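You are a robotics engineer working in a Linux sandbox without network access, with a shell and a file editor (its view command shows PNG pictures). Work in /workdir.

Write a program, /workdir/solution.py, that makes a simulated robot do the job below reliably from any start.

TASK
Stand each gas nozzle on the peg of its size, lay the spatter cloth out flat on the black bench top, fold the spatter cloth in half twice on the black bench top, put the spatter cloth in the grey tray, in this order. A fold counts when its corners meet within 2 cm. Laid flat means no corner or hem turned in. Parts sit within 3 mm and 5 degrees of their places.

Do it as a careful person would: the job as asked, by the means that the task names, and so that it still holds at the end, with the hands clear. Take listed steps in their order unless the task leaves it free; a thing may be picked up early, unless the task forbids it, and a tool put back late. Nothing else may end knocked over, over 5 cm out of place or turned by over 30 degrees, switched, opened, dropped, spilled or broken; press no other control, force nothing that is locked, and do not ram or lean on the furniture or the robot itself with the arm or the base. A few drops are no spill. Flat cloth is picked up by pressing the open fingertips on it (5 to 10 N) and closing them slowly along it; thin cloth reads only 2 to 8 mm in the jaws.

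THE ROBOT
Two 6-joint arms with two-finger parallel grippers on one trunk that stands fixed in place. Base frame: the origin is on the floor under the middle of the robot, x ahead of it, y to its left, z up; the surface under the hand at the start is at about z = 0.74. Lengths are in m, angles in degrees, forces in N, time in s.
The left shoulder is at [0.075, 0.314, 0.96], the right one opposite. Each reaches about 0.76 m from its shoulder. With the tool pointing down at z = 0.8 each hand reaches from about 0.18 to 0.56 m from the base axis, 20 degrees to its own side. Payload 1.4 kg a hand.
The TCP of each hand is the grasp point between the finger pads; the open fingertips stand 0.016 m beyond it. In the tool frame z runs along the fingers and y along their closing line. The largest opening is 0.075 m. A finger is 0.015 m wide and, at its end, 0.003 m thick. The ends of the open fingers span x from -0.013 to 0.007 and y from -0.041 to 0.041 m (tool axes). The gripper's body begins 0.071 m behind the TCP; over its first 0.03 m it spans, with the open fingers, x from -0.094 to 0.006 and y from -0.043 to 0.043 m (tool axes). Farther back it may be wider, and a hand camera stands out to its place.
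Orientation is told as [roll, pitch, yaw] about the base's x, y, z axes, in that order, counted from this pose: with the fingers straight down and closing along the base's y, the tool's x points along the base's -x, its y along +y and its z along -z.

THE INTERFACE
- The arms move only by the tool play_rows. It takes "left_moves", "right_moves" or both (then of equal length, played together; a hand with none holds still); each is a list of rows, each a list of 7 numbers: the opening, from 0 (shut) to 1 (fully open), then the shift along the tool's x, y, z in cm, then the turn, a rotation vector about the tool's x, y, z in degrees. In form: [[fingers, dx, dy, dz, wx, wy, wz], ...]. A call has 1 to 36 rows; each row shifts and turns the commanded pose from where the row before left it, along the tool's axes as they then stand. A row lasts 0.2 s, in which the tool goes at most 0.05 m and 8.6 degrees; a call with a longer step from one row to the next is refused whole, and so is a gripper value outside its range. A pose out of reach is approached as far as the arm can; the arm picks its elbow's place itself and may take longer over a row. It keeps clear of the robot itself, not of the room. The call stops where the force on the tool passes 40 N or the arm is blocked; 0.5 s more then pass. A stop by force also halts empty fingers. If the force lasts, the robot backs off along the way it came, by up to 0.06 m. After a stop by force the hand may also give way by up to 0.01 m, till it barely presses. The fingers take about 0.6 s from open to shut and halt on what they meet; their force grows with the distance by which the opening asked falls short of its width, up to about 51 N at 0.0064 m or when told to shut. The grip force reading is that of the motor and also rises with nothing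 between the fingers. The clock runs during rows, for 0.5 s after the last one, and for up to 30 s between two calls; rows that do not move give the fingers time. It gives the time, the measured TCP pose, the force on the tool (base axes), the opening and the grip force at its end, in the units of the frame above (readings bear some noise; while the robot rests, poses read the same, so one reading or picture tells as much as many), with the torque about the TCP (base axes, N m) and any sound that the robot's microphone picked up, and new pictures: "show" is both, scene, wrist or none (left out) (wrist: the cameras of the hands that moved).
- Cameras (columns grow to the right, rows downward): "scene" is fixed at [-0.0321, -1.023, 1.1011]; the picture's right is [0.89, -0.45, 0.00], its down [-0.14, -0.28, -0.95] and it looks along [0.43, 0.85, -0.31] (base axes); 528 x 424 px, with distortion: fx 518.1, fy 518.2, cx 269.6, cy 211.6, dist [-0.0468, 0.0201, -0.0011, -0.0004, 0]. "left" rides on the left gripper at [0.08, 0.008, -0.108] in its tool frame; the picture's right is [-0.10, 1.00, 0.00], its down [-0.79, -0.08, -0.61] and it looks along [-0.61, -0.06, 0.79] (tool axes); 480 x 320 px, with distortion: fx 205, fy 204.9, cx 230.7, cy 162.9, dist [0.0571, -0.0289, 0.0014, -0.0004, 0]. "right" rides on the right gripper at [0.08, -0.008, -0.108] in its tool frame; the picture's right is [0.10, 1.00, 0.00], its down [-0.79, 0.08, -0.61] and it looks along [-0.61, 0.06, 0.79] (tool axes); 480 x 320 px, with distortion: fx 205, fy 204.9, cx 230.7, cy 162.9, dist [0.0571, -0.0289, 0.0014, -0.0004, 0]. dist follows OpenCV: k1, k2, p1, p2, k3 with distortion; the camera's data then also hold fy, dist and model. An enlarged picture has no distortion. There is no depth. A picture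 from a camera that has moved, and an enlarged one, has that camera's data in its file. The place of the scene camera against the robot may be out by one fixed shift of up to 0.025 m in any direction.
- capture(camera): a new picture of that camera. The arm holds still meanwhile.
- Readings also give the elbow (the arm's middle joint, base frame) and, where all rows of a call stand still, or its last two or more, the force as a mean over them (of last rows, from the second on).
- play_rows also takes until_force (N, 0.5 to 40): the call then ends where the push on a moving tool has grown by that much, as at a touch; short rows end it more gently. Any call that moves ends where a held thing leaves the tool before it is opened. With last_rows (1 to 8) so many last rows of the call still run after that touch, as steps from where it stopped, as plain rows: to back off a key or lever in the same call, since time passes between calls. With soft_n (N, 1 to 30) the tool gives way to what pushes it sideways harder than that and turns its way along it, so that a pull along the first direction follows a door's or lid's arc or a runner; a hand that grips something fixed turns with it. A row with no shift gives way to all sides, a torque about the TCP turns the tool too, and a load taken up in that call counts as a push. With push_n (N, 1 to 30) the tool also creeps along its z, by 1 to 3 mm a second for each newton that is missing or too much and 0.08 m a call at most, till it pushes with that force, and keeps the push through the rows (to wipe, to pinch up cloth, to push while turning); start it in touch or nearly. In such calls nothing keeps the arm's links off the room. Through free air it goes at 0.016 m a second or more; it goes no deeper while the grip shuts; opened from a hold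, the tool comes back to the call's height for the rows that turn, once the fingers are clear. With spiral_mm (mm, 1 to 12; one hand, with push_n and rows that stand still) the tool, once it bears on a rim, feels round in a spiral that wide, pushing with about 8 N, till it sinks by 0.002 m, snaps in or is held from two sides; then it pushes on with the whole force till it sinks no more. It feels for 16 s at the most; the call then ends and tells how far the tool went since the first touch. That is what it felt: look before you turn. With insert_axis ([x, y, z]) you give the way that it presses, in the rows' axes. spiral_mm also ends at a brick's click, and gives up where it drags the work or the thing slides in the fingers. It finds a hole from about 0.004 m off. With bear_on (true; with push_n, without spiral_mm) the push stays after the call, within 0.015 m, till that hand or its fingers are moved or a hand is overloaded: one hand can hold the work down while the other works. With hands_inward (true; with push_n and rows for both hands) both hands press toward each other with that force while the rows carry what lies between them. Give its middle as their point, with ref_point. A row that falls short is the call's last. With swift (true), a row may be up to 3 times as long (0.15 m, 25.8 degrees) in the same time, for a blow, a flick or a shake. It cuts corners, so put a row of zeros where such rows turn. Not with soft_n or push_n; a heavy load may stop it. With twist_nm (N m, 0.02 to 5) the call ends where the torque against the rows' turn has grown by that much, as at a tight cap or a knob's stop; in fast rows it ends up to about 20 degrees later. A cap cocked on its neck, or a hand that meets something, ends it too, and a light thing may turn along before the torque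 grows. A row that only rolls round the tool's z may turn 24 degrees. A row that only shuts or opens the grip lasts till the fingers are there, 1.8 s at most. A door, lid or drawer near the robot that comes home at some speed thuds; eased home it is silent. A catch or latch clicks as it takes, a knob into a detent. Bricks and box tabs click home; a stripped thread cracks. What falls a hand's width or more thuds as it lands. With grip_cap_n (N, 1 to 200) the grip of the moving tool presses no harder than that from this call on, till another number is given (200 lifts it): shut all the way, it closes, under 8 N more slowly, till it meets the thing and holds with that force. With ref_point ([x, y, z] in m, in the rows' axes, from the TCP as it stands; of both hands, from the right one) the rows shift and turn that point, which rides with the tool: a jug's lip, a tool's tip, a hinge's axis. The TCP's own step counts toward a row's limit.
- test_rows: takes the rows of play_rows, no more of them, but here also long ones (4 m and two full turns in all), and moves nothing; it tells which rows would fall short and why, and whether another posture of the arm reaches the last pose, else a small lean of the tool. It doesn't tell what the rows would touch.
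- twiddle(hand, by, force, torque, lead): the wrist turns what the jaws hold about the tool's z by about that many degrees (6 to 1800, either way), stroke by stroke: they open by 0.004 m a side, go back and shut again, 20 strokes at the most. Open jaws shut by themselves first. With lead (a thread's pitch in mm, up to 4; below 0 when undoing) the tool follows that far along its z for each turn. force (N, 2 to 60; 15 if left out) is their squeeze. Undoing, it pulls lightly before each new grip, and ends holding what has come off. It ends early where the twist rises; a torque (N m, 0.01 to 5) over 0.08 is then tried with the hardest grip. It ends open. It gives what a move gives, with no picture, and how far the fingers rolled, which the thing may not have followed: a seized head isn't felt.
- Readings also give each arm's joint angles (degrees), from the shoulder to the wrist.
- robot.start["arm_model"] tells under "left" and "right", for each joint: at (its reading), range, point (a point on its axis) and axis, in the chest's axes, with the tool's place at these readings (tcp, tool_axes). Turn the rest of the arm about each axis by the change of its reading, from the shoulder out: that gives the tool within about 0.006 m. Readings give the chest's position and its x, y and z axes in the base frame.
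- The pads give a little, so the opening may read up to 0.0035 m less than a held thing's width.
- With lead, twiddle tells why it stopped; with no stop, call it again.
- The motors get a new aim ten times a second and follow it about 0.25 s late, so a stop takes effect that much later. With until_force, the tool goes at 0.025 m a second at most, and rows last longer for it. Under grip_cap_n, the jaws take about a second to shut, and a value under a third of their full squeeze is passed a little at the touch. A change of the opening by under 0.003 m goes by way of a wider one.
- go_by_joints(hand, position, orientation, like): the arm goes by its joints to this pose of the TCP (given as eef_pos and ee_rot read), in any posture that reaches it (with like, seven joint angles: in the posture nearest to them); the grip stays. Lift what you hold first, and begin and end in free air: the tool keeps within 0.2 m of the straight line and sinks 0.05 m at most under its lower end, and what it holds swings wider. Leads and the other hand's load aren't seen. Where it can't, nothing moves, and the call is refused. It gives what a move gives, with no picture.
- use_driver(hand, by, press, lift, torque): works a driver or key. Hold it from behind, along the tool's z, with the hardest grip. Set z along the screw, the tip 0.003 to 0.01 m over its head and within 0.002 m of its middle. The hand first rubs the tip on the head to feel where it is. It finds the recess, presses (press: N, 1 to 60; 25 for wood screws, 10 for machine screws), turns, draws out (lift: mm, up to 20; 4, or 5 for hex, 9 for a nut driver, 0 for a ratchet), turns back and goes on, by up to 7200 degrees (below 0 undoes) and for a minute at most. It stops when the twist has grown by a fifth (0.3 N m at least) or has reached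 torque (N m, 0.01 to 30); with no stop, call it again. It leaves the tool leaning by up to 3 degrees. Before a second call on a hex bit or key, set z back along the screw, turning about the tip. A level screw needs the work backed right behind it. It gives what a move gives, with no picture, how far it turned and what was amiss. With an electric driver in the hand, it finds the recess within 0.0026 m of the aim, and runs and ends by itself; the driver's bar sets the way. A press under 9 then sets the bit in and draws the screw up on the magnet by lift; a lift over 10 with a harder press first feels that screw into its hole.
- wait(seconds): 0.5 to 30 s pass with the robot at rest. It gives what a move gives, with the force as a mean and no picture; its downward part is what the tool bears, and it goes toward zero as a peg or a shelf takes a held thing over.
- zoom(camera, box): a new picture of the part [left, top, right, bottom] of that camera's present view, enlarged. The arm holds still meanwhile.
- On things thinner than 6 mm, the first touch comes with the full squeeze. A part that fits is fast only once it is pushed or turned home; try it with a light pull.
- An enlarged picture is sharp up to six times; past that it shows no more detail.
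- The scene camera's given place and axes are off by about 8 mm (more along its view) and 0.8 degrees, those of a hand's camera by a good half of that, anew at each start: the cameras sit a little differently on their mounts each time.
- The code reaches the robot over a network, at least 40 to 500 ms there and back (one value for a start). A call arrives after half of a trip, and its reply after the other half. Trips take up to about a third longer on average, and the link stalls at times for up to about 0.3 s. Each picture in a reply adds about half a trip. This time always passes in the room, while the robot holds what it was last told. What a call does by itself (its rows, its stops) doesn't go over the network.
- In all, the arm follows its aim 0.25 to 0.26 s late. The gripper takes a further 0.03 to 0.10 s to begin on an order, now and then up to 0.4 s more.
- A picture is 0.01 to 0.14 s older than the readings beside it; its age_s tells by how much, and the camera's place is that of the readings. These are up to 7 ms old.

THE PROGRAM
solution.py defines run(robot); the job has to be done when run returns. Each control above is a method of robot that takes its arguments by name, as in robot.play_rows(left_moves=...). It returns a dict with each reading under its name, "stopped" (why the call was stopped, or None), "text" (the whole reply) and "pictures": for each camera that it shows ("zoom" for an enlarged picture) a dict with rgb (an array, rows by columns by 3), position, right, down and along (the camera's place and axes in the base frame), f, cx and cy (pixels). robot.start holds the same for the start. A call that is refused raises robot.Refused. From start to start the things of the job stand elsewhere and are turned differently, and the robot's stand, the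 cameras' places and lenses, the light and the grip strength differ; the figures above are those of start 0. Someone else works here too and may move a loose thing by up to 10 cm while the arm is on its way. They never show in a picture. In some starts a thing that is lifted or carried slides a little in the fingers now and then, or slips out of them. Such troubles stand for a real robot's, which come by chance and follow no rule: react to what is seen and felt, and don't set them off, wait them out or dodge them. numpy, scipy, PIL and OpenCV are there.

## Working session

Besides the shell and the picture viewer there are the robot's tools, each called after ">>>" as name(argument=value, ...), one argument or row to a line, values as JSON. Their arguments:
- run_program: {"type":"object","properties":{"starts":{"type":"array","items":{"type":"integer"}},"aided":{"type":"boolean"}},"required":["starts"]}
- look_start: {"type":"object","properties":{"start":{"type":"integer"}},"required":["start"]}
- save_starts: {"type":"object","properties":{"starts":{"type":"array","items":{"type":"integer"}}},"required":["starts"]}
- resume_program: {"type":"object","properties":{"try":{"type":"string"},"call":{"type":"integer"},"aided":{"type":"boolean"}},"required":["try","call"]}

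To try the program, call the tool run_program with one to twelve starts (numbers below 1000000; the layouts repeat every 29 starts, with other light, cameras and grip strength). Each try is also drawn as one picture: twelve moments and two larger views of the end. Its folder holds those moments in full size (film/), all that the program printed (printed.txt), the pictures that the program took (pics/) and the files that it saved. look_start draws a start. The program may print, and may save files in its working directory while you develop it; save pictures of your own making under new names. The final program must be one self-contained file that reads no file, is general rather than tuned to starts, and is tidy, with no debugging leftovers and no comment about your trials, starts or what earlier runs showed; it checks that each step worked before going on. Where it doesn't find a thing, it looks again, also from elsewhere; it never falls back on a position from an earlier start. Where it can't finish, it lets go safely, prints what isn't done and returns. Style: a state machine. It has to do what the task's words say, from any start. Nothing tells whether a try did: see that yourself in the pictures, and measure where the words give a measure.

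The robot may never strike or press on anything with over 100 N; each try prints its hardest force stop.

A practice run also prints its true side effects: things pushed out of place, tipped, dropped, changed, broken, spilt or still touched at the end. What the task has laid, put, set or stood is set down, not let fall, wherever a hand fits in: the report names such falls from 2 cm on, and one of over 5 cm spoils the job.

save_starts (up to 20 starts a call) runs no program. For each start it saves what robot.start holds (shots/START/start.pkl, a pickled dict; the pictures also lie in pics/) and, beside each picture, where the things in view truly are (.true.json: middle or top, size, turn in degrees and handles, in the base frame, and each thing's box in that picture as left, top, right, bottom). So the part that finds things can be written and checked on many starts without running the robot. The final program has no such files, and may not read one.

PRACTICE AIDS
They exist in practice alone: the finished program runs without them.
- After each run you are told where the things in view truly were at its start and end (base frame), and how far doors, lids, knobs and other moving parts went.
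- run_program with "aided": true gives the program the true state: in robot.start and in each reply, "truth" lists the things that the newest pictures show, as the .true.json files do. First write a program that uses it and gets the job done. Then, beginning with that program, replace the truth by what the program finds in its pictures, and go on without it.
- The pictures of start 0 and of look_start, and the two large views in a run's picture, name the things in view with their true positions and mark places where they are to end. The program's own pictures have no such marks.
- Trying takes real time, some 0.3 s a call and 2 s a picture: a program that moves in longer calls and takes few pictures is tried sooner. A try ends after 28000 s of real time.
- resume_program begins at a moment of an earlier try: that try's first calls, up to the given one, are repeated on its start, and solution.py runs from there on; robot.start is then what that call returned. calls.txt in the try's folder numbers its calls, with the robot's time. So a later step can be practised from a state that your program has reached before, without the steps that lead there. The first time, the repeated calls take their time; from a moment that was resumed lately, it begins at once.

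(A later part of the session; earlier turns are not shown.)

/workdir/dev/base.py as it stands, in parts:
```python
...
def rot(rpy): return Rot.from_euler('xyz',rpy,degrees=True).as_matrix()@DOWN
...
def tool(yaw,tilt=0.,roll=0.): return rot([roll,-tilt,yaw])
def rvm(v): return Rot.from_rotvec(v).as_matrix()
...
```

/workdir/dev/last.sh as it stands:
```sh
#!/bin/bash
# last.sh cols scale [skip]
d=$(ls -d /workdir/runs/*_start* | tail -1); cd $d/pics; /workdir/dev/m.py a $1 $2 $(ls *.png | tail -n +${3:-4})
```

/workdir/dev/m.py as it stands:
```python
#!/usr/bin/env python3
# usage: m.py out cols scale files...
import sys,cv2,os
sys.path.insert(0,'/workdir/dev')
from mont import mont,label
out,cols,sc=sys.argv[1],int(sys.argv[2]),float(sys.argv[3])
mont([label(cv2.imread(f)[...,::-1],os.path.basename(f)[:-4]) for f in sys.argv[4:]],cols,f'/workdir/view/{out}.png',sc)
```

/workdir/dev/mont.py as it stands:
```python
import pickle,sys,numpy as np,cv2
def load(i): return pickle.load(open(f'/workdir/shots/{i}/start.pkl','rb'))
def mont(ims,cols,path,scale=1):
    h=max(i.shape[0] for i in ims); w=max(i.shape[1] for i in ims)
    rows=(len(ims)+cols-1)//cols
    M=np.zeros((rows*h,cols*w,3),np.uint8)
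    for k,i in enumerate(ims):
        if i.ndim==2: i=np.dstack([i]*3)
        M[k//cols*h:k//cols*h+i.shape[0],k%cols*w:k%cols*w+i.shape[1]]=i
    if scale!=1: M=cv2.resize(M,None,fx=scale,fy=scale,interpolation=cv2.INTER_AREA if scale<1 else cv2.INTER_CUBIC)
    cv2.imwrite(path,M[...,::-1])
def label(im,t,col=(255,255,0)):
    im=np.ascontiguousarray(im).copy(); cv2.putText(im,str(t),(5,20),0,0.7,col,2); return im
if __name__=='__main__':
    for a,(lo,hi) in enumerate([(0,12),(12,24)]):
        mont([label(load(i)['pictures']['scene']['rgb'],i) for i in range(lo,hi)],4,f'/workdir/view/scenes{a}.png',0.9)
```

>>> run_program(
  starts=[7,15,18],
  aided=true,
)

```text
start 7: the program ran to its end; ended at 91 s after 111 calls; force stops 0; side effects: none; picture: runs/008_start7/film.png
truly, at the start (base frame, m): ten millimetre gas nozzle middle [0.244, 0.352, 0.756], turned -46.0 degrees; thirteen millimetre gas nozzle middle [0.499, 0.365, 0.758], turned 28.0 degrees; sixteen millimetre gas nozzle middle [0.296, 0.468, 0.759], turned -110.0 degrees; nineteen millimetre gas nozzle middle [0.531, 0.294, 0.761], turned -95.0 degrees; twenty-two millimetre gas nozzle middle [0.297, 0.315, 0.762], turned -102.0 degrees; twenty-five millimetre gas nozzle middle [0.361, 0.326, 0.763], turned 100.0 degrees; spatter cloth middle [0.41, -0.058, 0.745], its own corners [[0.373, -0.088, 0.744], [0.269, -0.274, 0.741], [0.296, -0.144, 0.742], [0.598, 0.147, 0.757]], 52% lying open; black bench top top [0.5, -0.08, 0.74], turned -90.0 degrees; grey tray top [0.374, -0.487, 0.744], turned -98.0 degrees; wide bush middle [0.345, 0.74, 0.757], turned -90.0 degrees; corner boss middle [0.4, 0.74, 0.757], turned -90.0 degrees; wide bush middle [0.345, 0.79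, 0.757], turned -90.0 degrees; corner boss middle [0.45, 0.74, 0.757], turned -90.0 degrees; corner boss middle [0.4, 0.79, 0.757], turned -90.0 degrees; slotted top plate middle [0.27, 0.835, 0.766], turned -90.0 degrees
truly, at the end (base frame, m): ten millimetre gas nozzle middle [0.244, 0.352, 0.756], turned -46.0 degrees; thirteen millimetre gas nozzle middle [0.499, 0.365, 0.758], turned 28.0 degrees; sixteen millimetre gas nozzle middle [0.296, 0.468, 0.759], turned -110.0 degrees; nineteen millimetre gas nozzle middle [0.531, 0.294, 0.761], turned -95.0 degrees; twenty-two millimetre gas nozzle middle [0.297, 0.315, 0.762], turned -102.0 degrees; twenty-five millimetre gas nozzle middle [0.361, 0.326, 0.763], turned 100.0 degrees; spatter cloth middle [0.41, -0.058, 0.745], its own corners [[0.373, -0.088, 0.744], [0.269, -0.274, 0.741], [0.296, -0.144, 0.742], [0.598, 0.147, 0.757]], 52% lying open; black bench top top [0.5, -0.08, 0.74], turned -90.0 degrees; grey tray top [0.374, -0.487, 0.744], turned -98.0 degrees; wide bush middle [0.345, 0.74, 0.757], turned -90.0 degrees; slotted top plate middle [0.27, 0.835, 0.766], turned -90.0 degrees; wide bush middle [0.345, 0.79, 0.757], turned -90.0 degrees; corner boss middle [0.4, 0.74, 0.757], turned -90.0 degrees; corner boss middle [0.4, 0.79, 0.757], turned -90.0 degrees; corner boss middle [0.45, 0.74, 0.757], turned -90.0 degrees; cross rib middle [0.35, 0.885, 0.769], turned -90.0 degrees
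 left 5.0 [0.3605, 0.2306, 0.8669] [-0.3, -25.9, 1.9] F [-0.6, -0.2, 1.1] w 0.0749 0.0
 left 7.6 [0.2557, 0.1152, 0.912] [0.3, -17.9, -35.5] F [-1.1, 1.2, -1.1] w 0.0749 0.2
 left 10.0 [0.3081, 0.2226, 0.8869] [0.3, -11.7, -55.2] F [-1.4, 0.1, -0.3] w 0.0749 0.0
 left 14.8 [0.4438, 0.2141, 0.9402] [-0.1, -5.0, 55.7] F [-3.5, 0.0, -0.9] w 0.0749 0.0
 left 18.6 [0.2684, 0.2046, 0.8982] [0.1, 1.1, -22.5] F [1.7, -0.4, 0.5] w 0.0749 0.2
 left 20.9 [0.328, 0.1191, 0.8645] [-0.3, -8.3, -33.0] F [-0.6, -0.2, 0.0] w 0.0749 0.1
 left 23.1 [0.421, 0.1733, 0.8679] [0.1, -7.9, -35.8] F [-1.7, 0.0, 0.7] w 0.0749 0.0
 left 26.8 [0.3235, 0.2272, 0.9191] [-0.2, -17.3, 30.3] F [2.0, -0.7, -0.3] w 0.0749 0.1
 left 29.1 [0.3226, 0.2106, 0.8726] [0.4, -2.7, 11.5] F [0.1, 0.0, 0.9] w 0.0749 0.1
 left 31.4 [0.3879, 0.2026, 0.9235] [-0.3, -14.2, -4.1] F [-1.4, -0.2, -0.3] w 0.0749 0.0
 left 35.3 [0.2779, 0.1608, 0.8583] [-0.1, -17.3, 72.3] F [0.3, 0.1, -0.7] w 0.0749 0.1
 left 37.5 [0.3618, 0.2275, 0.8684] [-1.1, -23.4, 68.7] F [-1.7, -0.2, 0.2] w 0.0749 0.0
 left 40.2 [0.3963, 0.1249, 0.931] [-0.3, -16.5, 39.0] F [0.2, 1.7, 0.0] w 0.0749 0.0
 left 42.9 [0.4315, 0.1936, 0.8756] [0.1, 1.9, 8.4] F [-1.2, -0.4, 0.7] w 0.0749 0.0
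 left 46.7 [0.2892, 0.2359, 0.9274] [0.1, -23.9, 75.4] F [1.1, -0.1, -0.2] w 0.0749 0.0
 left 52.2 [0.3491, 0.1134, 0.8565] [0.0, 6.6, -51.7] F [-2.7, 0.0, 1.0] w 0.0749 0.1
 right 68.6 [0.3086, 0.0299, 0.9093] [0.0, -1.5, -3.5] F [-1.5, -2.7, -1.0] w 0.0749 0.0
 right 70.9 [0.3146, 0.0163, 0.93] [-1.2, 7.7, -25.6] F [2.4, 2.0, -0.4] w 0.0749 0.0
 right 74.0 [0.3592, -0.04, 0.9002] [-0.1, -5.0, 19.0] F [1.1, 2.5, 0.1] w 0.0749 0.1
 right 76.6 [0.3664, -0.1426, 0.9087] [0.2, -13.1, 47.1] F [-0.3, 0.6, -1.1] w 0.0749 0.0
 right 79.7 [0.3547, 0.03, 0.888] [-0.4, -6.5, 0.1] F [-2.4, -2.5, -0.3] w 0.0749 0.1
 right 82.7 [0.326, 0.0789, 0.9088] [-0.5, -25.7, 45.9] F [0.5, 0.6, -0.4] w 0.0749 0.1
 right 85.9 [0.31, 0.0867, 0.9341] [-0.1, -12.8, 1.3] F [-1.6, -3.8, -1.5] w 0.0749 0.1
 right 88.2 [0.2787, 0.0386, 0.8573] [0.8, 4.6, 5.7] F [0.4, 1.6, 0.0] w 0.0749 0.0
 right 90.9 [0.2674, -0.0062, 0.8903] [-0.1, -21.8, 28.1] F [1.2, 1.6, 0.3] w 0.0749 0.1

start 15: the program ran to its end; ended at 86 s after 111 calls; force stops 0; side effects: none; picture: runs/008_start15/film.png
truly, at the start (base frame, m): ten millimetre gas nozzle middle [0.484, 0.332, 0.756], turned 55.0 degrees; thirteen millimetre gas nozzle middle [0.242, 0.337, 0.758], turned 8.0 degrees; sixteen millimetre gas nozzle middle [0.338, 0.437, 0.759], turned 64.0 degrees; nineteen millimetre gas nozzle middle [0.273, 0.418, 0.761], turned -112.0 degrees; twenty-two millimetre gas nozzle middle [0.481, 0.428, 0.762], turned 149.0 degrees; twenty-five millimetre gas nozzle middle [0.236, 0.484, 0.763], turned -33.0 degrees; spatter cloth middle [0.349, -0.047, 0.745], its own corners [[0.315, -0.076, 0.745], [0.214, -0.27, 0.744], [0.239, -0.135, 0.742], [0.515, 0.175, 0.766]], 52% lying open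; black bench top top [0.5, -0.03, 0.74], turned -90.0 degrees; grey tray top [0.316, -0.401, 0.744], turned -89.0 degrees; nozzle leaflet middle [0.708, 0.29, 0.873], turned -86.0 degrees; grey tray middle [0.316, -0.401, 0.757], turned -89.0 degrees
truly, at the end (base frame, m): ten millimetre gas nozzle middle [0.484, 0.332, 0.756], turned 55.0 degrees; thirteen millimetre gas nozzle middle [0.242, 0.337, 0.758], turned 8.0 degrees; sixteen millimetre gas nozzle middle [0.338, 0.437, 0.759], turned 64.0 degrees; nineteen millimetre gas nozzle middle [0.273, 0.418, 0.761], turned -112.0 degrees; twenty-two millimetre gas nozzle middle [0.481, 0.428, 0.762], turned 149.0 degrees; twenty-five millimetre gas nozzle middle [0.236, 0.484, 0.763], turned -33.0 degrees; spatter cloth middle [0.349, -0.047, 0.745], its own corners [[0.315, -0.076, 0.745], [0.214, -0.27, 0.744], [0.239, -0.135, 0.742], [0.515, 0.175, 0.766]], 52% lying open; black bench top top [0.5, -0.03, 0.74], turned -90.0 degrees; grey tray top [0.316, -0.401, 0.744], turned -89.0 degrees; wide bush middle [0.345, 0.79, 0.757], turned -90.0 degrees; slotted top plate middle [0.27, 0.885, 0.766], turned -90.0 degrees; nozzle leaflet middle [0.708, 0.29, 0.873], turned -86.0 degrees; corner boss middle [0.45, 0.79, 0.757], turned -90.0 degrees
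 left 4.1 [0.3619, 0.2792, 0.8649] [0.0, -25.7, 1.8] F [1.5, -1.2, 0.8] w 0.075 0.0
 left 6.5 [0.2592, 0.1646, 0.9123] [0.1, -17.9, -35.4] F [-0.3, 1.1, 0.0] w 0.075 0.0
 left 8.6 [0.3055, 0.2691, 0.8865] [-0.1, -11.4, -54.9] F [-0.2, -1.2, 1.1] w 0.075 0.0
 left 13.2 [0.446, 0.2635, 0.939] [-0.1, -5.1, 55.6] F [-2.5, 0.3, -1.7] w 0.075 0.1
 left 16.9 [0.2681, 0.254, 0.8973] [0.1, 0.9, -22.3] F [0.8, -0.6, -0.1] w 0.075 0.1
 left 19.0 [0.3327, 0.168, 0.8657] [0.1, -9.0, -33.2] F [0.0, 0.6, 0.9] w 0.075 0.0
 left 21.0 [0.4202, 0.2242, 0.8667] [0.0, -8.0, -35.5] F [-3.0, 1.0, -0.3] w 0.075 0.0
 left 24.3 [0.322, 0.2789, 0.9209] [-0.3, -17.7, 30.5] F [1.4, -0.7, -0.1] w 0.075 0.1
 left 26.3 [0.3251, 0.2622, 0.8743] [0.2, -3.5, 11.8] F [-0.9, -0.2, 0.6] w 0.075 0.0
 left 28.4 [0.3865, 0.2519, 0.9213] [0.0, -14.0, -4.4] F [-1.5, 0.5, -0.4] w 0.075 0.1
 left 32.1 [0.2734, 0.2091, 0.8538] [0.2, -17.1, 72.3] F [0.5, -0.7, 0.3] w 0.075 0.1
 left 34.1 [0.3619, 0.2785, 0.8678] [-1.2, -23.6, 69.0] F [-0.8, -0.3, 0.2] w 0.075 0.1
 left 36.6 [0.3959, 0.1756, 0.9329] [-0.2, -16.6, 39.4] F [-0.7, 0.8, -0.5] w 0.075 0.1
 left 39.2 [0.4326, 0.2448, 0.8756] [0.0, 2.1, 8.3] F [-1.8, -0.7, 0.0] w 0.075 0.1
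 left 42.9 [0.2901, 0.2879, 0.9255] [-0.5, -24.1, 75.8] F [1.5, 0.5, -0.1] w 0.075 0.0
 left 48.1 [0.3474, 0.1636, 0.8573] [0.0, 6.7, -51.5] F [-2.1, 1.4, 1.2] w 0.075 0.1
 right 63.9 [0.3042, 0.0812, 0.9102] [0.5, -1.1, -3.3] F [-3.6, -4.9, -1.0] w 0.075 0.0
 right 66.1 [0.3599, 0.008, 0.9035] [0.2, -5.3, 19.2] F [2.1, 2.8, -0.2] w 0.075 0.2
 right 68.5 [0.3665, -0.0922, 0.9123] [0.2, -13.0, 46.8] F [1.3, 0.5, 0.3] w 0.075 0.1
 right 71.5 [0.3541, 0.0816, 0.8892] [0.1, -6.7, 0.0] F [0.6, 0.2, 0.3] w 0.075 0.1
 right 74.3 [0.324, 0.1292, 0.9106] [-0.6, -26.1, 46.1] F [0.1, -0.8, 0.3] w 0.075 0.1
 right 77.3 [0.2796, 0.0908, 0.8552] [0.3, 4.6, 5.3] F [-1.8, -2.3, 0.5] w 0.075 0.0
 right 79.7 [0.2679, 0.0417, 0.8896] [0.0, -21.1, 28.0] F [1.5, 3.4, 0.6] w 0.075 0.1
 right 82.2 [0.3866, 0.0279, 0.9354] [0.0, -11.6, -7.6] F [-2.4, -2.6, -0.5] w 0.075 0.0
 right 86.1 [0.3888, 0.0482, 0.8691] [-0.3, -21.2, 69.8] F [0.0, -1.0, 0.5] w 0.075 0.0

start 18: the program ran to its end; ended at 122 s after 111 calls; force stops 0; side effects: none; picture: runs/008_start18/film.png
truly, at the start (base frame, m): ten millimetre gas nozzle middle [0.244, 0.343, 0.756], turned 112.0 degrees; thirteen millimetre gas nozzle middle [0.552, 0.329, 0.758], turned 166.0 degrees; sixteen millimetre gas nozzle middle [0.272, 0.416, 0.759], turned 148.0 degrees; nineteen millimetre gas nozzle middle [0.367, 0.367, 0.761], turned 74.0 degrees; twenty-two millimetre gas nozzle middle [0.421, 0.375, 0.762], turned -176.0 degrees; twenty-five millimetre gas nozzle middle [0.494, 0.384, 0.763], turned -37.0 degrees; spatter cloth middle [0.46, -0.013, 0.745], its own corners [[0.421, -0.037, 0.744], [0.289, -0.205, 0.741], [0.336, -0.08, 0.742], [0.668, 0.17, 0.765]], 52% lying open; black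 bench top top [0.55, -0.03, 0.74], turned -90.0 degrees; grey tray top [0.466, -0.441, 0.744], turned -82.0 degrees; wide bush middle [0.395, 0.79, 0.757], turned -90.0 degrees; corner boss middle [0.45, 0.79, 0.757], turned -90.0 degrees; wide bush middle [0.395, 0.84, 0.757], turned -90.0 degrees; slotted top plate middle [0.32, 0.885, 0.766], turned -90.0 degrees; corner boss middle [0.5, 0.79, 0.757], turned -90.0 degrees
truly, at the end (base frame, m): ten millimetre gas nozzle middle [0.244, 0.343, 0.756], turned 112.0 degrees; thirteen millimetre gas nozzle middle [0.552, 0.329, 0.758], turned 166.0 degrees; sixteen millimetre gas nozzle middle [0.272, 0.416, 0.759], turned 148.0 degrees; nineteen millimetre gas nozzle middle [0.367, 0.367, 0.761], turned 74.0 degrees; twenty-two millimetre gas nozzle middle [0.421, 0.375, 0.762], turned -176.0 degrees; twenty-five millimetre gas nozzle middle [0.494, 0.384, 0.763], turned -37.0 degrees; spatter cloth middle [0.46, -0.013, 0.745], its own corners [[0.421, -0.037, 0.744], [0.289, -0.205, 0.741], [0.336, -0.08, 0.742], [0.668, 0.17, 0.765]], 52% lying open; black bench top top [0.55, -0.03, 0.74], turned -90.0 degrees; grey tray top [0.466, -0.441, 0.744], turned -82.0 degrees; nozzle leaflet middle [0.777, 0.18, 0.873], turned -93.0 degrees; wide bush middle [0.395, 0.79, 0.757], turned -90.0 degrees; slotted top plate middle [0.32, 0.885, 0.766], turned -90.0 degrees; wide bush middle [0.395, 0.84, 0.757], turned -90.0 degrees; corner boss middle [0.45, 0.79, 0.757], turned -90.0 degrees; corner boss middle [0.45, 0.84, 0.757], turned -90.0 degrees
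 left 5.8 [0.39, 0.2764, 0.8685] [-0.3, -26.6, 2.0] F [-0.3, -0.2, 1.0] w 0.075 0.0
 left 10.0 [0.2624, 0.1627, 0.9127] [0.3, -18.1, -35.9] F [1.7, -0.1, 0.4] w 0.075 0.1
 left 13.5 [0.3202, 0.2699, 0.8832] [-0.2, -11.7, -54.8] F [-0.3, -0.3, 0.6] w 0.075 0.1
 left 19.6 [0.4929, 0.2638, 0.9406] [-0.3, -5.1, 55.4] F [-5.0, 0.1, -1.9] w 0.075 0.1
 left 24.6 [0.2735, 0.2528, 0.8997] [0.4, 1.0, -21.9] F [1.5, -0.5, 0.6] w 0.075 0.0
 left 28.1 [0.3488, 0.1731, 0.8628] [0.0, -7.7, -33.1] F [-1.2, 1.4, 0.0] w 0.075 0.1
 left 31.6 [0.465, 0.2232, 0.8648] [0.0, -8.1, -35.8] F [-3.4, 0.9, 0.0] w 0.075 0.1
 left 36.4 [0.3399, 0.2787, 0.9202] [0.2, -17.6, 30.5] F [1.7, -0.8, 1.8] w 0.075 0.0
 left 40.1 [0.3421, 0.2608, 0.8721] [0.4, -2.9, 11.8] F [-1.8, -0.3, -1.6] w 0.075 0.1
 left 43.9 [0.4214, 0.2529, 0.917] [-0.1, -13.6, -4.2] F [-3.0, 1.2, -1.4] w 0.075 0.1
 left 48.9 [0.2791, 0.2101, 0.8544] [0.8, -17.3, 72.3] F [1.4, -0.6, -0.7] w 0.075 0.1
 left 52.6 [0.3814, 0.2784, 0.8624] [0.5, -23.6, 68.0] F [-0.1, -0.2, -0.4] w 0.075 0.1
 left 56.5 [0.4319, 0.1774, 0.932] [0.2, -16.5, 39.5] F [-3.5, 1.1, -0.5] w 0.075 0.1
 left 60.4 [0.4785, 0.2439, 0.8752] [0.2, 1.9, 8.3] F [-2.7, 0.5, -0.4] w 0.075 0.1
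 left 65.1 [0.3706, 0.1664, 0.8558] [0.0, 7.3, -51.8] F [0.3, 0.5, 0.4] w 0.075 0.0
 left 69.1 [0.4695, 0.2489, 0.8497] [0.2, 8.3, -13.7] F [-5.1, 0.6, 0.2] w 0.075 0.2
 right 89.1 [0.3079, 0.0811, 0.9117] [0.4, -1.4, -3.3] F [-3.3, -4.2, -1.3] w 0.075 0.2
 right 92.8 [0.3605, 0.0086, 0.8997] [-0.1, -5.1, 19.4] F [-1.2, 0.1, 0.0] w 0.075 0.0
 right 96.4 [0.3536, 0.0796, 0.8856] [-0.1, -6.3, 0.2] F [-1.3, -2.8, 0.3] w 0.075 0.1
 right 100.7 [0.3246, 0.1296, 0.9112] [-0.4, -25.7, 46.2] F [1.3, 2.0, -0.1] w 0.075 0.0
 right 104.4 [0.2697, 0.0434, 0.8901] [-0.2, -21.5, 28.2] F [1.0, 0.6, 0.2] w 0.075 0.0
 right 108.2 [0.3859, 0.027, 0.9374] [0.1, -11.4, -7.7] F [-3.6, -3.0, -0.7] w 0.075 0.1
 right 113.2 [0.3878, 0.0474, 0.8639] [0.0, -21.0, 70.0] F [0.7, 1.8, 0.7] w 0.075 0.0
 right 117.3 [0.3665, 0.1243, 0.8903] [0.3, -31.0, 37.9] F [0.3, -1.1, 1.2] w 0.075 0.1
 right 121.1 [0.4807, 0.0231, 0.8659] [0.1, -17.4, 19.3] F [-5.1, -3.8, -1.5] w 0.075 0.1
```

```bash
cd /workdir; ls -la --time-style=full-iso runs/0{08,09,10}*/{solution.py,log.pkl}
```

```text
-rw-r--r-- 1 agent agent 25096304 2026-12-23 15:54:52.372032049 +0000 runs/008_start15/log.pkl
-rw-r--r-- 1 agent agent     7035 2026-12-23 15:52:49.940023821 +0000 runs/008_start15/solution.py
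-rw-r--r-- 1 agent agent 25105607 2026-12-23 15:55:32.776033753 +0000 runs/008_start18/log.pkl
-rw-r--r-- 1 agent agent     7035 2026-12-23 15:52:50.878272052 +0000 runs/008_start18/solution.py
-rw-r--r-- 1 agent agent 25112399 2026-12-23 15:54:55.788032193 +0000 runs/008_start7/log.pkl
-rw-r--r-- 1 agent agent     7035 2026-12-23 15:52:48.750776380 +0000 runs/008_start7/solution.pyls: cannot access 'runs/009*/solution.py': No such file or directory
ls: cannot access 'runs/009*/log.pkl': No such file or directory
ls: cannot access 'runs/010*/solution.py': No such file or directory
ls: cannot access 'runs/010*/log.pkl': No such file or directory
```

```bash
cd /workdir
python3 - <<'E'
import sys; sys.path.insert(0,'dev')
from mont import *
ims=[]
for s in(7,15,18):
    L=pickle.load(open(f'runs/008_start{s}/log.pkl','rb'))
    c=[p for p in L if p['tag']=='close']
    ims+=[c[0]['rgb'],c[1]['rgb'],c[3]['rgb'],L[7]['rgb']]
mont(ims,4,'view/a.png')
E
```

```text
(no output)
```

View /workdir/view/a.png

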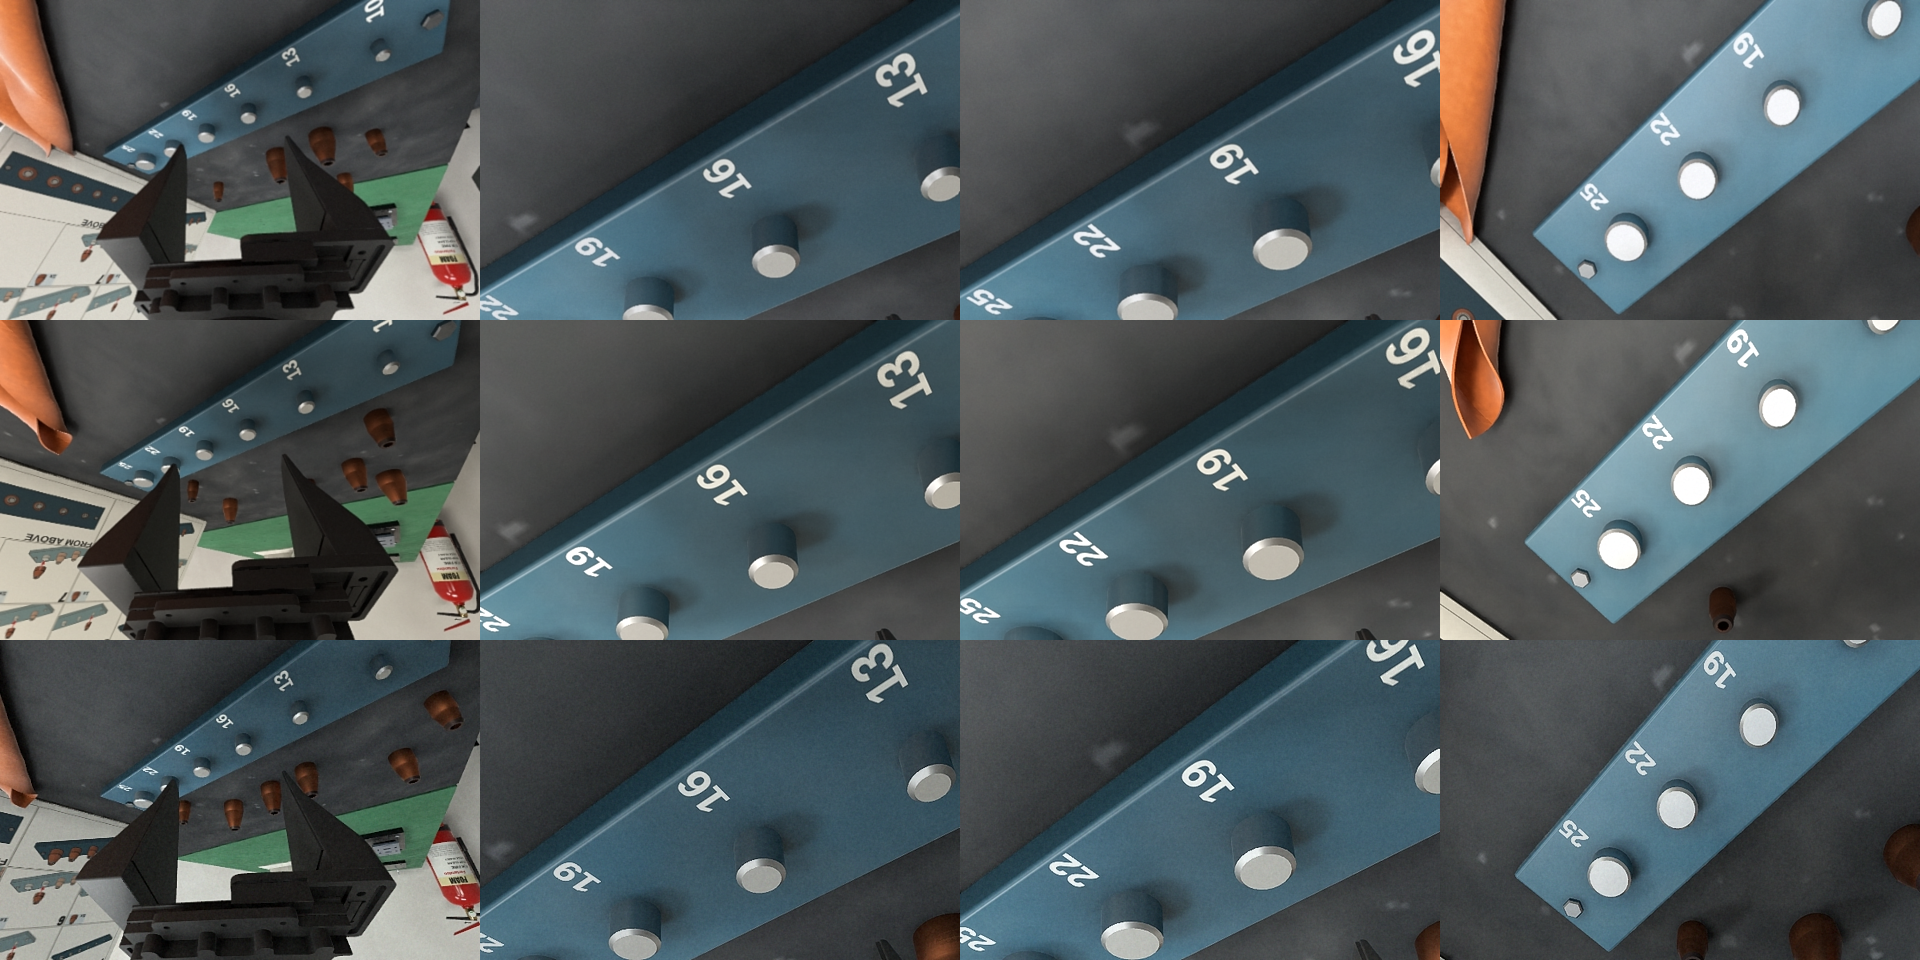

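```bash
cd /workdir; cat > dev/vis.py <<'E'
import sys; sys.path.insert(0,'/workdir/dev')
from base import *
from mont import *
from scipy.ndimage import map_coordinates
class View:
    def __init__(s,p):
        s.f=p['f']; s.c=np.array([p['cx'],p['cy']]); rgb=np.ascontiguousarray(p['rgb'])
        if 'dist' in p:
            K=np.array([[p['f'],0,p['cx']],[0,p.get('fy',p['f']),p['cy']],[0,0,1]]); N=K.copy(); N[1,1]=p['f']
            mx,my=cv2.initUndistortRectifyMap(K,np.array(p['dist'],float),None,N,rgb.shape[1::-1],cv2.CV_32FC1)
            rgb=cv2.remap(rgb,mx,my,cv2.INTER_CUBIC,borderMode=cv2.BORDER_REPLICATE)
        s.rgb=rgb; s.p=np.array(p['position'],float); s.R=Rot.from_matrix(np.array([p['right'],p['down'],p['along']]).T).as_matrix()
        im=cv2.GaussianBlur(rgb.astype(np.float32),(0,0),.8); r,g,b=cv2.split(im)
        s.warm=(r-b)/(r+b+20); s.lum=np.log(r+g+b+30)
    def pix(s,Xc): return s.f*Xc[:,:2]/Xc[:,2:]+s.c
def ring(r,z,n=40,c=(0,0)):
    a=np.linspace(0,2*np.pi,n,endpoint=False); return np.c_[c[0]+r*np.cos(a),c[1]+r*np.sin(a),np.full(n,z)]
def outline(v,R,t,V,gap):
    """V object points; Xc=V@R.T+t; returns weights (i,j,a) on V and normals"""
    Xc=V@R.T+t; k=np.flatnonzero(Xc[:,2]>.03)
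    if len(k)<3: return np.zeros(0,int),np.zeros(0,int),np.zeros(0),np.zeros((0,2))
    u=v.pix(Xc[k]); h=cv2.convexHull(u.astype(np.float32),returnPoints=False).ravel(); h2=np.roll(h,-1)
    d=u[h2]-u[h]; L=np.linalg.norm(d,axis=1)+1e-9; cum=np.r_[0,np.cumsum(L)]
    s=np.arange(0,cum[-1],gap); i=np.searchsorted(cum,s,'right')-1; a=(s-cum[i])/L[i]
    n=np.c_[d[i,1],-d[i,0]]/L[i,None]
    z0,z1=Xc[k[h[i]],2],Xc[k[h2[i]],2]; a=a*z0/(a*z0+(1-a)*z1)
    U=u[h[i]]; H,W=v.lum.shape
    return k[h[i]],k[h2[i]],a,n
def seek(F,u,n,reach,floor):
    s=np.arange(-reach-1,reach+1.01,.5); P=u[:,None]+s[None,:,None]*n[:,None]; H,W=F.shape
    ok=(P.min((1,2))>1)&(P[...,0].max(1)<W-2)&(P[...,1].max(1)<H-2)
    g=-np.gradient(map_coordinates(F,[P[...,1],P[...,0]],order=1),axis=1)*2
    i=np.argmax(g[:,2:-2]*(1-.3*(s[2:-2]/reach)**2),1)+2; a=np.arange(len(u)); y0,y1,y2=g[a,i-1],g[a,i],g[a,i+1]
    d=s[i]+.5*np.clip((y0-y2)/(2*(y0-2*y1+y2)-1e-9),-1,1)
    return u+d[:,None]*n,ok&(y1>floor),ok
def strip_parts(G):
    L,W,T,P,H,dr,ch,ch2=G
    x=np.linspace(-L/2,L/2,36); box=np.array([[a,y,z] for a in x for y in(-W/2,W/2) for z in(0,T)])
    return [box]+[np.vstack([ring((10+3*i)/2000+dr,T+H-ch2,32,((i-2.5)*P,0)),ring((10+3*i)/2000+dr-ch,T+H,32,((i-2.5)*P,0))]) for i in range(6)]
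def campose(v,x,org):
    R=(rvm(x[3:6])@v.R).T; return R,R@(org-v.p-x[:3])
def strip_edges(v,x,org,G,reach):
    R,t=campose(v,x,org); out=[]; off=0
    for k,V in enumerate(strip_parts(G)):
        i,j,a,n=outline(v,R,t,V,8 if k==0 else 3)
        if len(i):
            u=v.pix((V[i]+a[:,None]*(V[j]-V[i]))@R.T+t)
            U,ok,_=seek(-v.warm if k==0 else v.warm,u,n,reach,.015)
            out.append((i[ok]+off,j[ok]+off,a[ok],n[ok],U[ok]))
        off+=len(V)
    return [np.concatenate(z) for z in zip(*out)]
def resid(v,x,org,V,D):
    i,j,a,n,U=D; R,t=campose(v,x,org)
    return ((v.pix((V[i]+a[:,None]*(V[j]-V[i]))@R.T+t)-U)*n).sum(1)
def gn(f,x,sig,scale,it=3,x0=None):
    x0=np.zeros(len(x)) if x0 is None else x0
    for _ in range(it):
        r=f(x); J=np.array([(f(x+1e-5*e)-r)/1e-5 for e in np.eye(len(x))]).T
        w=1/(1+(r/scale)**2)/scale**2/8
        A=(J.T*w)@J+np.diag(1/sig**2); x=x-np.linalg.solve(A,(J.T*w)@r+(x-x0)/sig**2)
    return x,A
E
cat > dev/cal3.py <<'E'
from vis import *
G=np.array([.349,.072,.010,.0533,.014,0,.0015,.0015]); V=np.vstack(strip_parts(G))
sig=np.r_[[.01]*3,[.06]*3]; D=[]
for st in(7,15,18):
    L=pickle.load(open(f'/workdir/runs/008_start{st}/log.pkl','rb'))
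    top=[t for t in L[0]['truth'] if t['name'].startswith('black')][0]['top']; org=np.array(top)+[-.13,.29,0]
    for p,q in zip(L[::2],L[1::2]):
        v,w=View(p),View(q); best=None; tcp=np.array(p['state'][p['cam']+'_eef_pos'])
        for tr in range(10):
            e=np.random.randn(3)*.045*(tr>0); x=np.r_[np.cross(e,v.p-tcp),e]
            for reach in(14,10,6,4,3,2):
                E=strip_edges(v,x,org,G,reach); x,_=gn(lambda x:resid(v,x,org,V,E),x,sig,reach/4,2)
            sc=(np.abs(resid(v,x,org,V,E))<.7).sum()
            if best is None or sc>best[0]: best=(sc,x)
        D.append(dict(st=st,h=p['cam'],v=v,w=w,x=best[1],org=org,state=p['state']))
for it in range(4):
    V=np.vstack(strip_parts(G)); Hs=np.zeros((8,8)); gs=np.zeros(8); med=[]
    for d in D:
        E=[strip_edges(d[k],d['x'],d['org'],G,r) for k,r in(('v',2),('w',4))]
        f=lambda x,V=V:np.r_[resid(d['v'],x,d['org'],V,E[0])*.5,resid(d['w'],x,d['org'],V,E[1])]
        d['x'],d['A']=gn(f,d['x'],sig,.6); r=f(d['x']); d['med']=np.median(np.abs(r)); d['n']=len(r)
        J=np.array([(f(d['x']+1e-5*e)-r)/1e-5 for e in np.eye(6)]+[(f(d['x'],np.vstack(strip_parts(G+1e-5*e)))-r)/1e-5 for e in np.eye(8)]).T
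        w=1/(1+(r/.6)**2); A=(J.T*w)@J; g=(J.T*w)@r; S=A[6:,:6]@np.linalg.inv(A[:6,:6])
        Hs+=A[6:,6:]-S@A[:6,6:]; gs+=g[6:]-S@g[:6]
    Hs[3,3]+=1e18; G=G-1.5*np.linalg.solve(Hs,gs); print((G*1000).round(2),np.median([d['med'] for d in D]))
out=[]
for d in D:
    x=d['x'];h=d['h'];st=d['state'];tcp=np.array(st[h+'_eef_pos']);R=rot(st[h+'_ee_rot']);p=d['v'].p
    e=p+x[:3]+rvm(x[3:])@(tcp-p)-tcp; sd=np.sqrt(np.diag(np.linalg.inv(d['A'])))
    out.append(dict(st=d['st'],h=h,x=x,A=d['A'],p=p,Rc=d['v'].R,state=st,med=d['med']))
    if d['st']!=18: print(d['st'],h[0],np.round(st[h+'_joint angles']).astype(int)[[0,1,3,4,5,6]],'tcp',(e*1000).round(1),'base',np.degrees(x[3:]).round(1),'tool',np.degrees(R.T@x[3:]).round(1),'sd',np.degrees(sd[3:]).max().round(2),round(d['med'],2))
pickle.dump((G,out),open('/workdir/dev/cal3.pkl','wb'))
E
cd dev; time python3 cal3.py
```

```text
[ 3.5119e+02  7.2690e+01  1.2210e+01  5.3300e+01  1.4930e+01 -2.7000e-01
  1.7000e+00  2.4100e+00] 0.3299023264294825
[ 3.5249e+02  7.2500e+01  1.3000e+01  5.3300e+01  1.3910e+01 -3.2000e-01
  1.3400e+00  2.3800e+00] 0.23825603332115608
[ 3.5449e+02  7.2570e+01  1.2670e+01  5.3300e+01  1.4000e+01 -2.9000e-01
  1.1700e+00  2.1800e+00] 0.21425318346743782
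[ 3.5637e+02  7.2780e+01  1.1930e+01  5.3300e+01  1.4410e+01 -2.9000e-01
  1.0300e+00  2.0200e+00] 0.2074196805759301
7 l [ 15   1 132  22  97  15] tcp [-7.9 -1.6  4.4] base [-1.3  0.1 -0.4] tool [ 1.4  0.1 -0.2] sd 0.59 0.25
7 l [ 44  -6 125  43  93   8] tcp [-7.5  0.9  4.8] base [-0.1  0.6 -0.2] tool [0.5 0.4 0. ] sd 0.47 0.26
7 l [ 19   0 125  45  83 -36] tcp [-4.6  4.   5.7] base [-1.  -0.1  0. ] tool [ 0.5 -0.9 -0.1] sd 0.39 0.25
7 l [ 9 30 76 73 94 64] tcp [ 3.5 -7.   8.8] base [-1.9  0.7  0.2] tool [ 0.5  1.9 -0.2] sd 0.4 0.28
7 l [ 24   4 119  58  90   2] tcp [-5.3 -1.   4.4] base [-0.9 -0.6  0.6] tool [ 0.6 -0.9 -0.6] sd 0.8 0.23
7 l [ 34  18 110  44  90   1] tcp [-4.9  0.9  4.5] base [-0.   0.5  0.2] tool [ 0.3  0.4 -0.2] sd 0.46 0.18
7 l [ 20  30  91  51  88 -15] tcp [-4.6  3.2  5.9] base [-1.6  0.  -0. ] tool [ 1.3 -0.9 -0.2] sd 0.41 0.23
7 l [ 16  -3 120  50 102  45] tcp [-5.  -8.4  4.5] base [-1.  -0.1 -0.3] tool [1.  0.5 0. ] sd 0.47 0.23
7 l [ 16  12 116  50  92  27] tcp [-4.1 -4.4  6.5] base [-0.7 -0.3  0.2] tool [ 0.8 -0.2 -0.3] sd 0.74 0.22
7 l [ 16  13 102  51  93  12] tcp [-5.6 -1.7  6. ] base [-1.1  0.3  0. ] tool [ 1.   0.2 -0.3] sd 0.6 0.24
7 l [ 34   5 127  53 107 107] tcp [  0.  -10.3   5.4] base [-1.2  0.1  0.6] tool [ 0.1  1.2 -0.6] sd 0.38 0.18
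7 l [ 18  12 117  49 113  86] tcp [ -0.7 -11.8   6.1] base [-1.2  0.1  0.2] tool [ 0.2  1.1 -0.4] sd 0.27 0.25
7 l [ 28  22  89  63 105  66] tcp [-1.4 -8.4  5.3] base [-0.9  0.6  0.5] tool [ 0.2  1.  -0.5] sd 0.43 0.19
7 l [13 39 76 67 89 22] tcp [-0.9 -3.9  6.9] base [-0.9  0.2  0.1] tool [ 0.9  0.3 -0.1] sd 0.55 0.24
7 l [ 22  -5 120  68 114  98] tcp [  0.2 -13.4   7.5] base [-1.2  0.1  0.5] tool [-0.1  1.2 -0.6] sd 0.23 0.25
7 l [ 36  36  87  63  92 -16] tcp [-0.7  0.2  5.1] base [-0.1  0.5  0.6] tool [ 0.5  0.3 -0.5] sd 0.28 0.18
7 l [ 29  16 123  40 115  89] tcp [ -3.  -11.7   2.2] base [-0.   0.  -0.1] tool [-0.   0.   0.1] sd 0.28 0.21
7 l [ 24  27 107  43 115  84] tcp [ -1.9 -10.7   2.3] base [-0.2 -0.1 -0. ] tool [ 0.2  0.2 -0. ] sd 0.27 0.17
7 r [49 38 69 72 91 52] tcp [-3.1  3.9  6.1] base [ 0.4 -1.7 -0.5] tool [-0.5 -1.7  0.5] sd 0.49 0.18
7 r [43 38 67 79 83 68] tcp [-0.6  5.   6.8] base [ 0.1 -1.5  0. ] tool [-0.7 -1.4 -0.1] sd 0.49 0.24
7 r [40 34 78 64 92 20] tcp [-2.6  2.1  4.3] base [ 0.5 -1.8  0. ] tool [ 0.1 -1.8 -0. ] sd 0.51 0.15
7 r [ 27  15 103  50  85 -19] tcp [ 1.9 -0.6  3.2] base [ 0.3 -2.   0.2] tool [ 1.1 -1.6 -0.4] sd 0.75 0.19
7 r [46 44 64 68 95 46] tcp [-3.4  3.   5.8] base [ 0.4 -1.6 -0.4] tool [-0.4 -1.6  0.5] sd 0.41 0.16
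7 r [56 30 84 41 95  9] tcp [-6.8 -1.5  4.2] base [ 0.7 -1.6 -0.8] tool [ 0.9 -1.6  0.4] sd 0.37 0.2
7 r [ 56  44  53  76 100  54] tcp [-7.   8.1  6.8] base [ 0.2 -1.3 -0.3] tool [-0.1 -1.3  0.4] sd 0.69 0.22
7 r [51 42 75 65 86 45] tcp [-3.5  3.2  2.5] base [ 0.7 -1.8  0. ] tool [-0.5 -1.8 -0.1] sd 0.44 0.2
7 r [ 56  13 111  37 100  27] tcp [-7.4 -1.   7.6] base [ 0.6 -1.6 -0.5] tool [ 0.4 -1.7  0.4] sd 0.39 0.21
15 l [  5   0 133  21  93   6] tcp [-1.8  0.5  4.1] base [-0.6 -1.4 -0.9] tool [ 1.  -1.4  0.5] sd 0.54 0.26
15 l [ 34 -12 130  44  90  -1] tcp [-0.9 -2.   2. ] base [ 0.1 -1.1 -0.5] tool [-0.6 -0.9  0.7] sd 0.48 0.18
15 l [  9  -2 128  47  82 -46] tcp [1.6 2.  3.2] base [-0.9 -1.7 -0.6] tool [-0.7 -1.7  0.8] sd 0.38 0.23
15 l [ 2 29 77 71 94 57] tcp [ 4.4 -0.1  5.7] base [-1.3 -0.1 -0.4] tool [0.8 1.  0.4] sd 0.38 0.24
15 l [ 14   1 123  57  90  -8] tcp [ 0.   0.8 -0.1] base [-0.8 -2.  -0.1] tool [-0.  -2.2  0.1] sd 0.75 0.22
15 l [ 26  13 116  42  89  -7] tcp [ 0.9 -0.5  1.2] base [ 0.1 -1.1 -0.4] tool [-0.6 -0.9  0.5] sd 0.43 0.15
15 l [ 13  27  96  49  87 -22] tcp [1.3 2.5 2.5] base [-1.4 -1.5 -0.6] tool [ 0.3 -2.   0.6] sd 0.39 0.26
15 l [  6  -6 123  48 100  35] tcp [-1.3 -2.4  3.4] base [-0.3 -1.3 -0.8] tool [ 1.1 -1.   0.5] sd 0.63 0.19
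15 l [  6  10 118  49  91  18] tcp [0.  0.7 2.4] base [-0.2 -1.6 -0.3] tool [ 0.5 -1.5  0.3] sd 0.68 0.22
15 l [  8  11 106  50  91   4] tcp [0.6 1.6 4.1] base [-0.2 -1.1 -0.5] tool [ 0.3 -1.1  0.4] sd 0.58 0.24
15 l [ 25  -1 134  49 107  98] tcp [-1.7 -5.1  2.1] base [-0.5 -1.  -0.1] tool [ 1.1  0.2 -0.2] sd 0.37 0.17
15 l [  9   8 121  44 113  76] tcp [-1.3 -6.2  4.7] base [-0.1 -0.9 -0.4] tool [ 0.9 -0.2  0.1] sd 0.28 0.25
15 l [ 21  16  95  60 104  59] tcp [ 0.4 -3.5  3.5] base [-0.4 -0.5 -0.1] tool [ 0.7 -0.2 -0. ] sd 0.46 0.19
15 l [ 6 38 79 66 90 15] tcp [ 2.3 -0.2  1.8] base [-0.3 -1.1 -0.5] tool [ 0.4 -1.1  0.5] sd 0.52 0.18
15 l [ 10 -10 125  62 114  85] tcp [-1.7 -6.1  6.5] base [-0.4 -0.8 -0.1] tool [ 0.8  0.1 -0.3] sd 0.23 0.26
15 l [ 30  30  97  60  92 -22] tcp [ 3.7 -1.7 -0.1] base [-0.2 -0.9 -0.1] tool [-0.6 -0.7  0.1] sd 0.27 0.15
15 l [ 20  12 129  34 114  79] tcp [-2.1 -5.4  0.7] base [ 0.7 -1.2 -0.7] tool [ 0.9 -1.2  0.4] sd 0.24 0.21
15 l [ 16  22 114  37 114  75] tcp [-1.6 -5.3  1.1] base [ 0.6 -1.2 -0.7] tool [ 1.  -1.1  0.3] sd 0.24 0.18
15 r [53 49 50 80 91 56] tcp [ 8.2  0.5 -1.7] base [0.1 0.3 0.9] tool [-0.1  0.3 -0.9] sd 0.46 0.15
15 r [44 42 64 69 92 25] tcp [ 4.7  2.5 -3.8] base [ 0.4 -0.1  0.9] tool [-0.4 -0.3 -0.9] sd 0.51 0.13
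15 r [ 34  20  95  52  87 -12] tcp [ 0.1  4.5 -2.8] base [ 0.5 -0.8  0.8] tool [ 0.  -0.9 -0.8] sd 0.8 0.19
15 r [50 57 41 78 95 50] tcp [ 8.3  0.4 -2.2] base [0.1 0.4 0.8] tool [-0.2  0.4 -0.8] sd 0.37 0.15
15 r [60 40 68 47 96 12] tcp [ 2.2  1.5 -2.3] base [-0.3 -0.3  0.9] tool [-0. -0. -1.] sd 0.34 0.16
15 r [55 54 54 74 86 50] tcp [ 6.6  1.7 -4.7] base [ 0.7 -0.   1.2] tool [-0.6 -0.1 -1.2] sd 0.44 0.12
15 r [ 60  22  99  41 101  30] tcp [ 2.7  1.5 -1.7] base [-0.3 -0.1  0.8] tool [ 0.   0.  -0.9] sd 0.36 0.17
15 r [44 46 49 77 99 51] tcp [ 8.6  0.1 -2. ] base [0.3 0.4 1.1] tool [-0.4  0.5 -1.1] sd 0.32 0.14
15 r [ 46  40  76  45  82 -23] tcp [3.  1.2 0.6] base [-0.1 -0.4  1.2] tool [-0.1 -0.  -1.3] sd 0.45 0.2
real	0m17.862s
user	0m17.331s
sys	0m0.631s
```

```bash
cd /workdir/dev; cat >> cal3.py <<'E'
ims=[]
for d in D[3::7]:
    v=d['w'];im=v.rgb.copy();R,t=campose(v,d['x'],d['org'])
    for V in strip_parts(G):
        i,j,a,n=outline(v,R,t,V,5)
        if len(i):
          for u in v.pix((V[i]+a[:,None]*(V[j]-V[i]))@R.T+t):
            if abs(u).max()<1000: im[np.clip(int(round(u[1])),0,319),np.clip(int(round(u[0])),0,479)]=(255,0,0)
    ims.append(im)
mont(ims,4,'/workdir/view/a.png')
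E
sed -i 's/for it in range(4):/for it in range(10):/; s/    if d\[.st.\]!=18: print/    if 0: print/' cal3.py; python3 cal3.py
```

```text
[ 3.5126e+02  7.2680e+01  1.2210e+01  5.3300e+01  1.4960e+01 -2.7000e-01
  1.7200e+00  2.4300e+00] 0.32409361768878864
[ 3.5261e+02  7.2510e+01  1.2930e+01  5.3300e+01  1.3960e+01 -3.2000e-01
  1.3400e+00  2.3700e+00] 0.23782714249450718
[ 3.547e+02  7.257e+01  1.261e+01  5.330e+01  1.404e+01 -2.900e-01
  1.150e+00  2.170e+00] 0.2104069463094425
[ 3.5663e+02  7.2800e+01  1.1840e+01  5.3300e+01  1.4460e+01 -3.0000e-01
  1.0200e+00  2.0100e+00] 0.20596829321091464
[ 3.5774e+02  7.2950e+01  1.1270e+01  5.3300e+01  1.4770e+01 -3.0000e-01
  9.2000e-01  1.9000e+00] 0.1967040828260975
[ 3.5827e+02  7.3030e+01  1.1000e+01  5.3300e+01  1.4920e+01 -3.1000e-01
  8.8000e-01  1.8500e+00] 0.1962786337148561
[ 3.5842e+02  7.3040e+01  1.0940e+01  5.3300e+01  1.4970e+01 -3.1000e-01
  8.8000e-01  1.8400e+00] 0.19421158222786916
[ 3.5844e+02  7.3040e+01  1.0940e+01  5.3300e+01  1.4980e+01 -3.1000e-01
  8.9000e-01  1.8500e+00] 0.19476855317755976
[ 3.5842e+02  7.3020e+01  1.0980e+01  5.3300e+01  1.4980e+01 -3.0000e-01
  9.0000e-01  1.8600e+00] 0.19780998362783836
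[ 3.5843e+02  7.3020e+01  1.0980e+01  5.3300e+01  1.4980e+01 -3.0000e-01
  9.1000e-01  1.8600e+00] 0.19479242639115912
```

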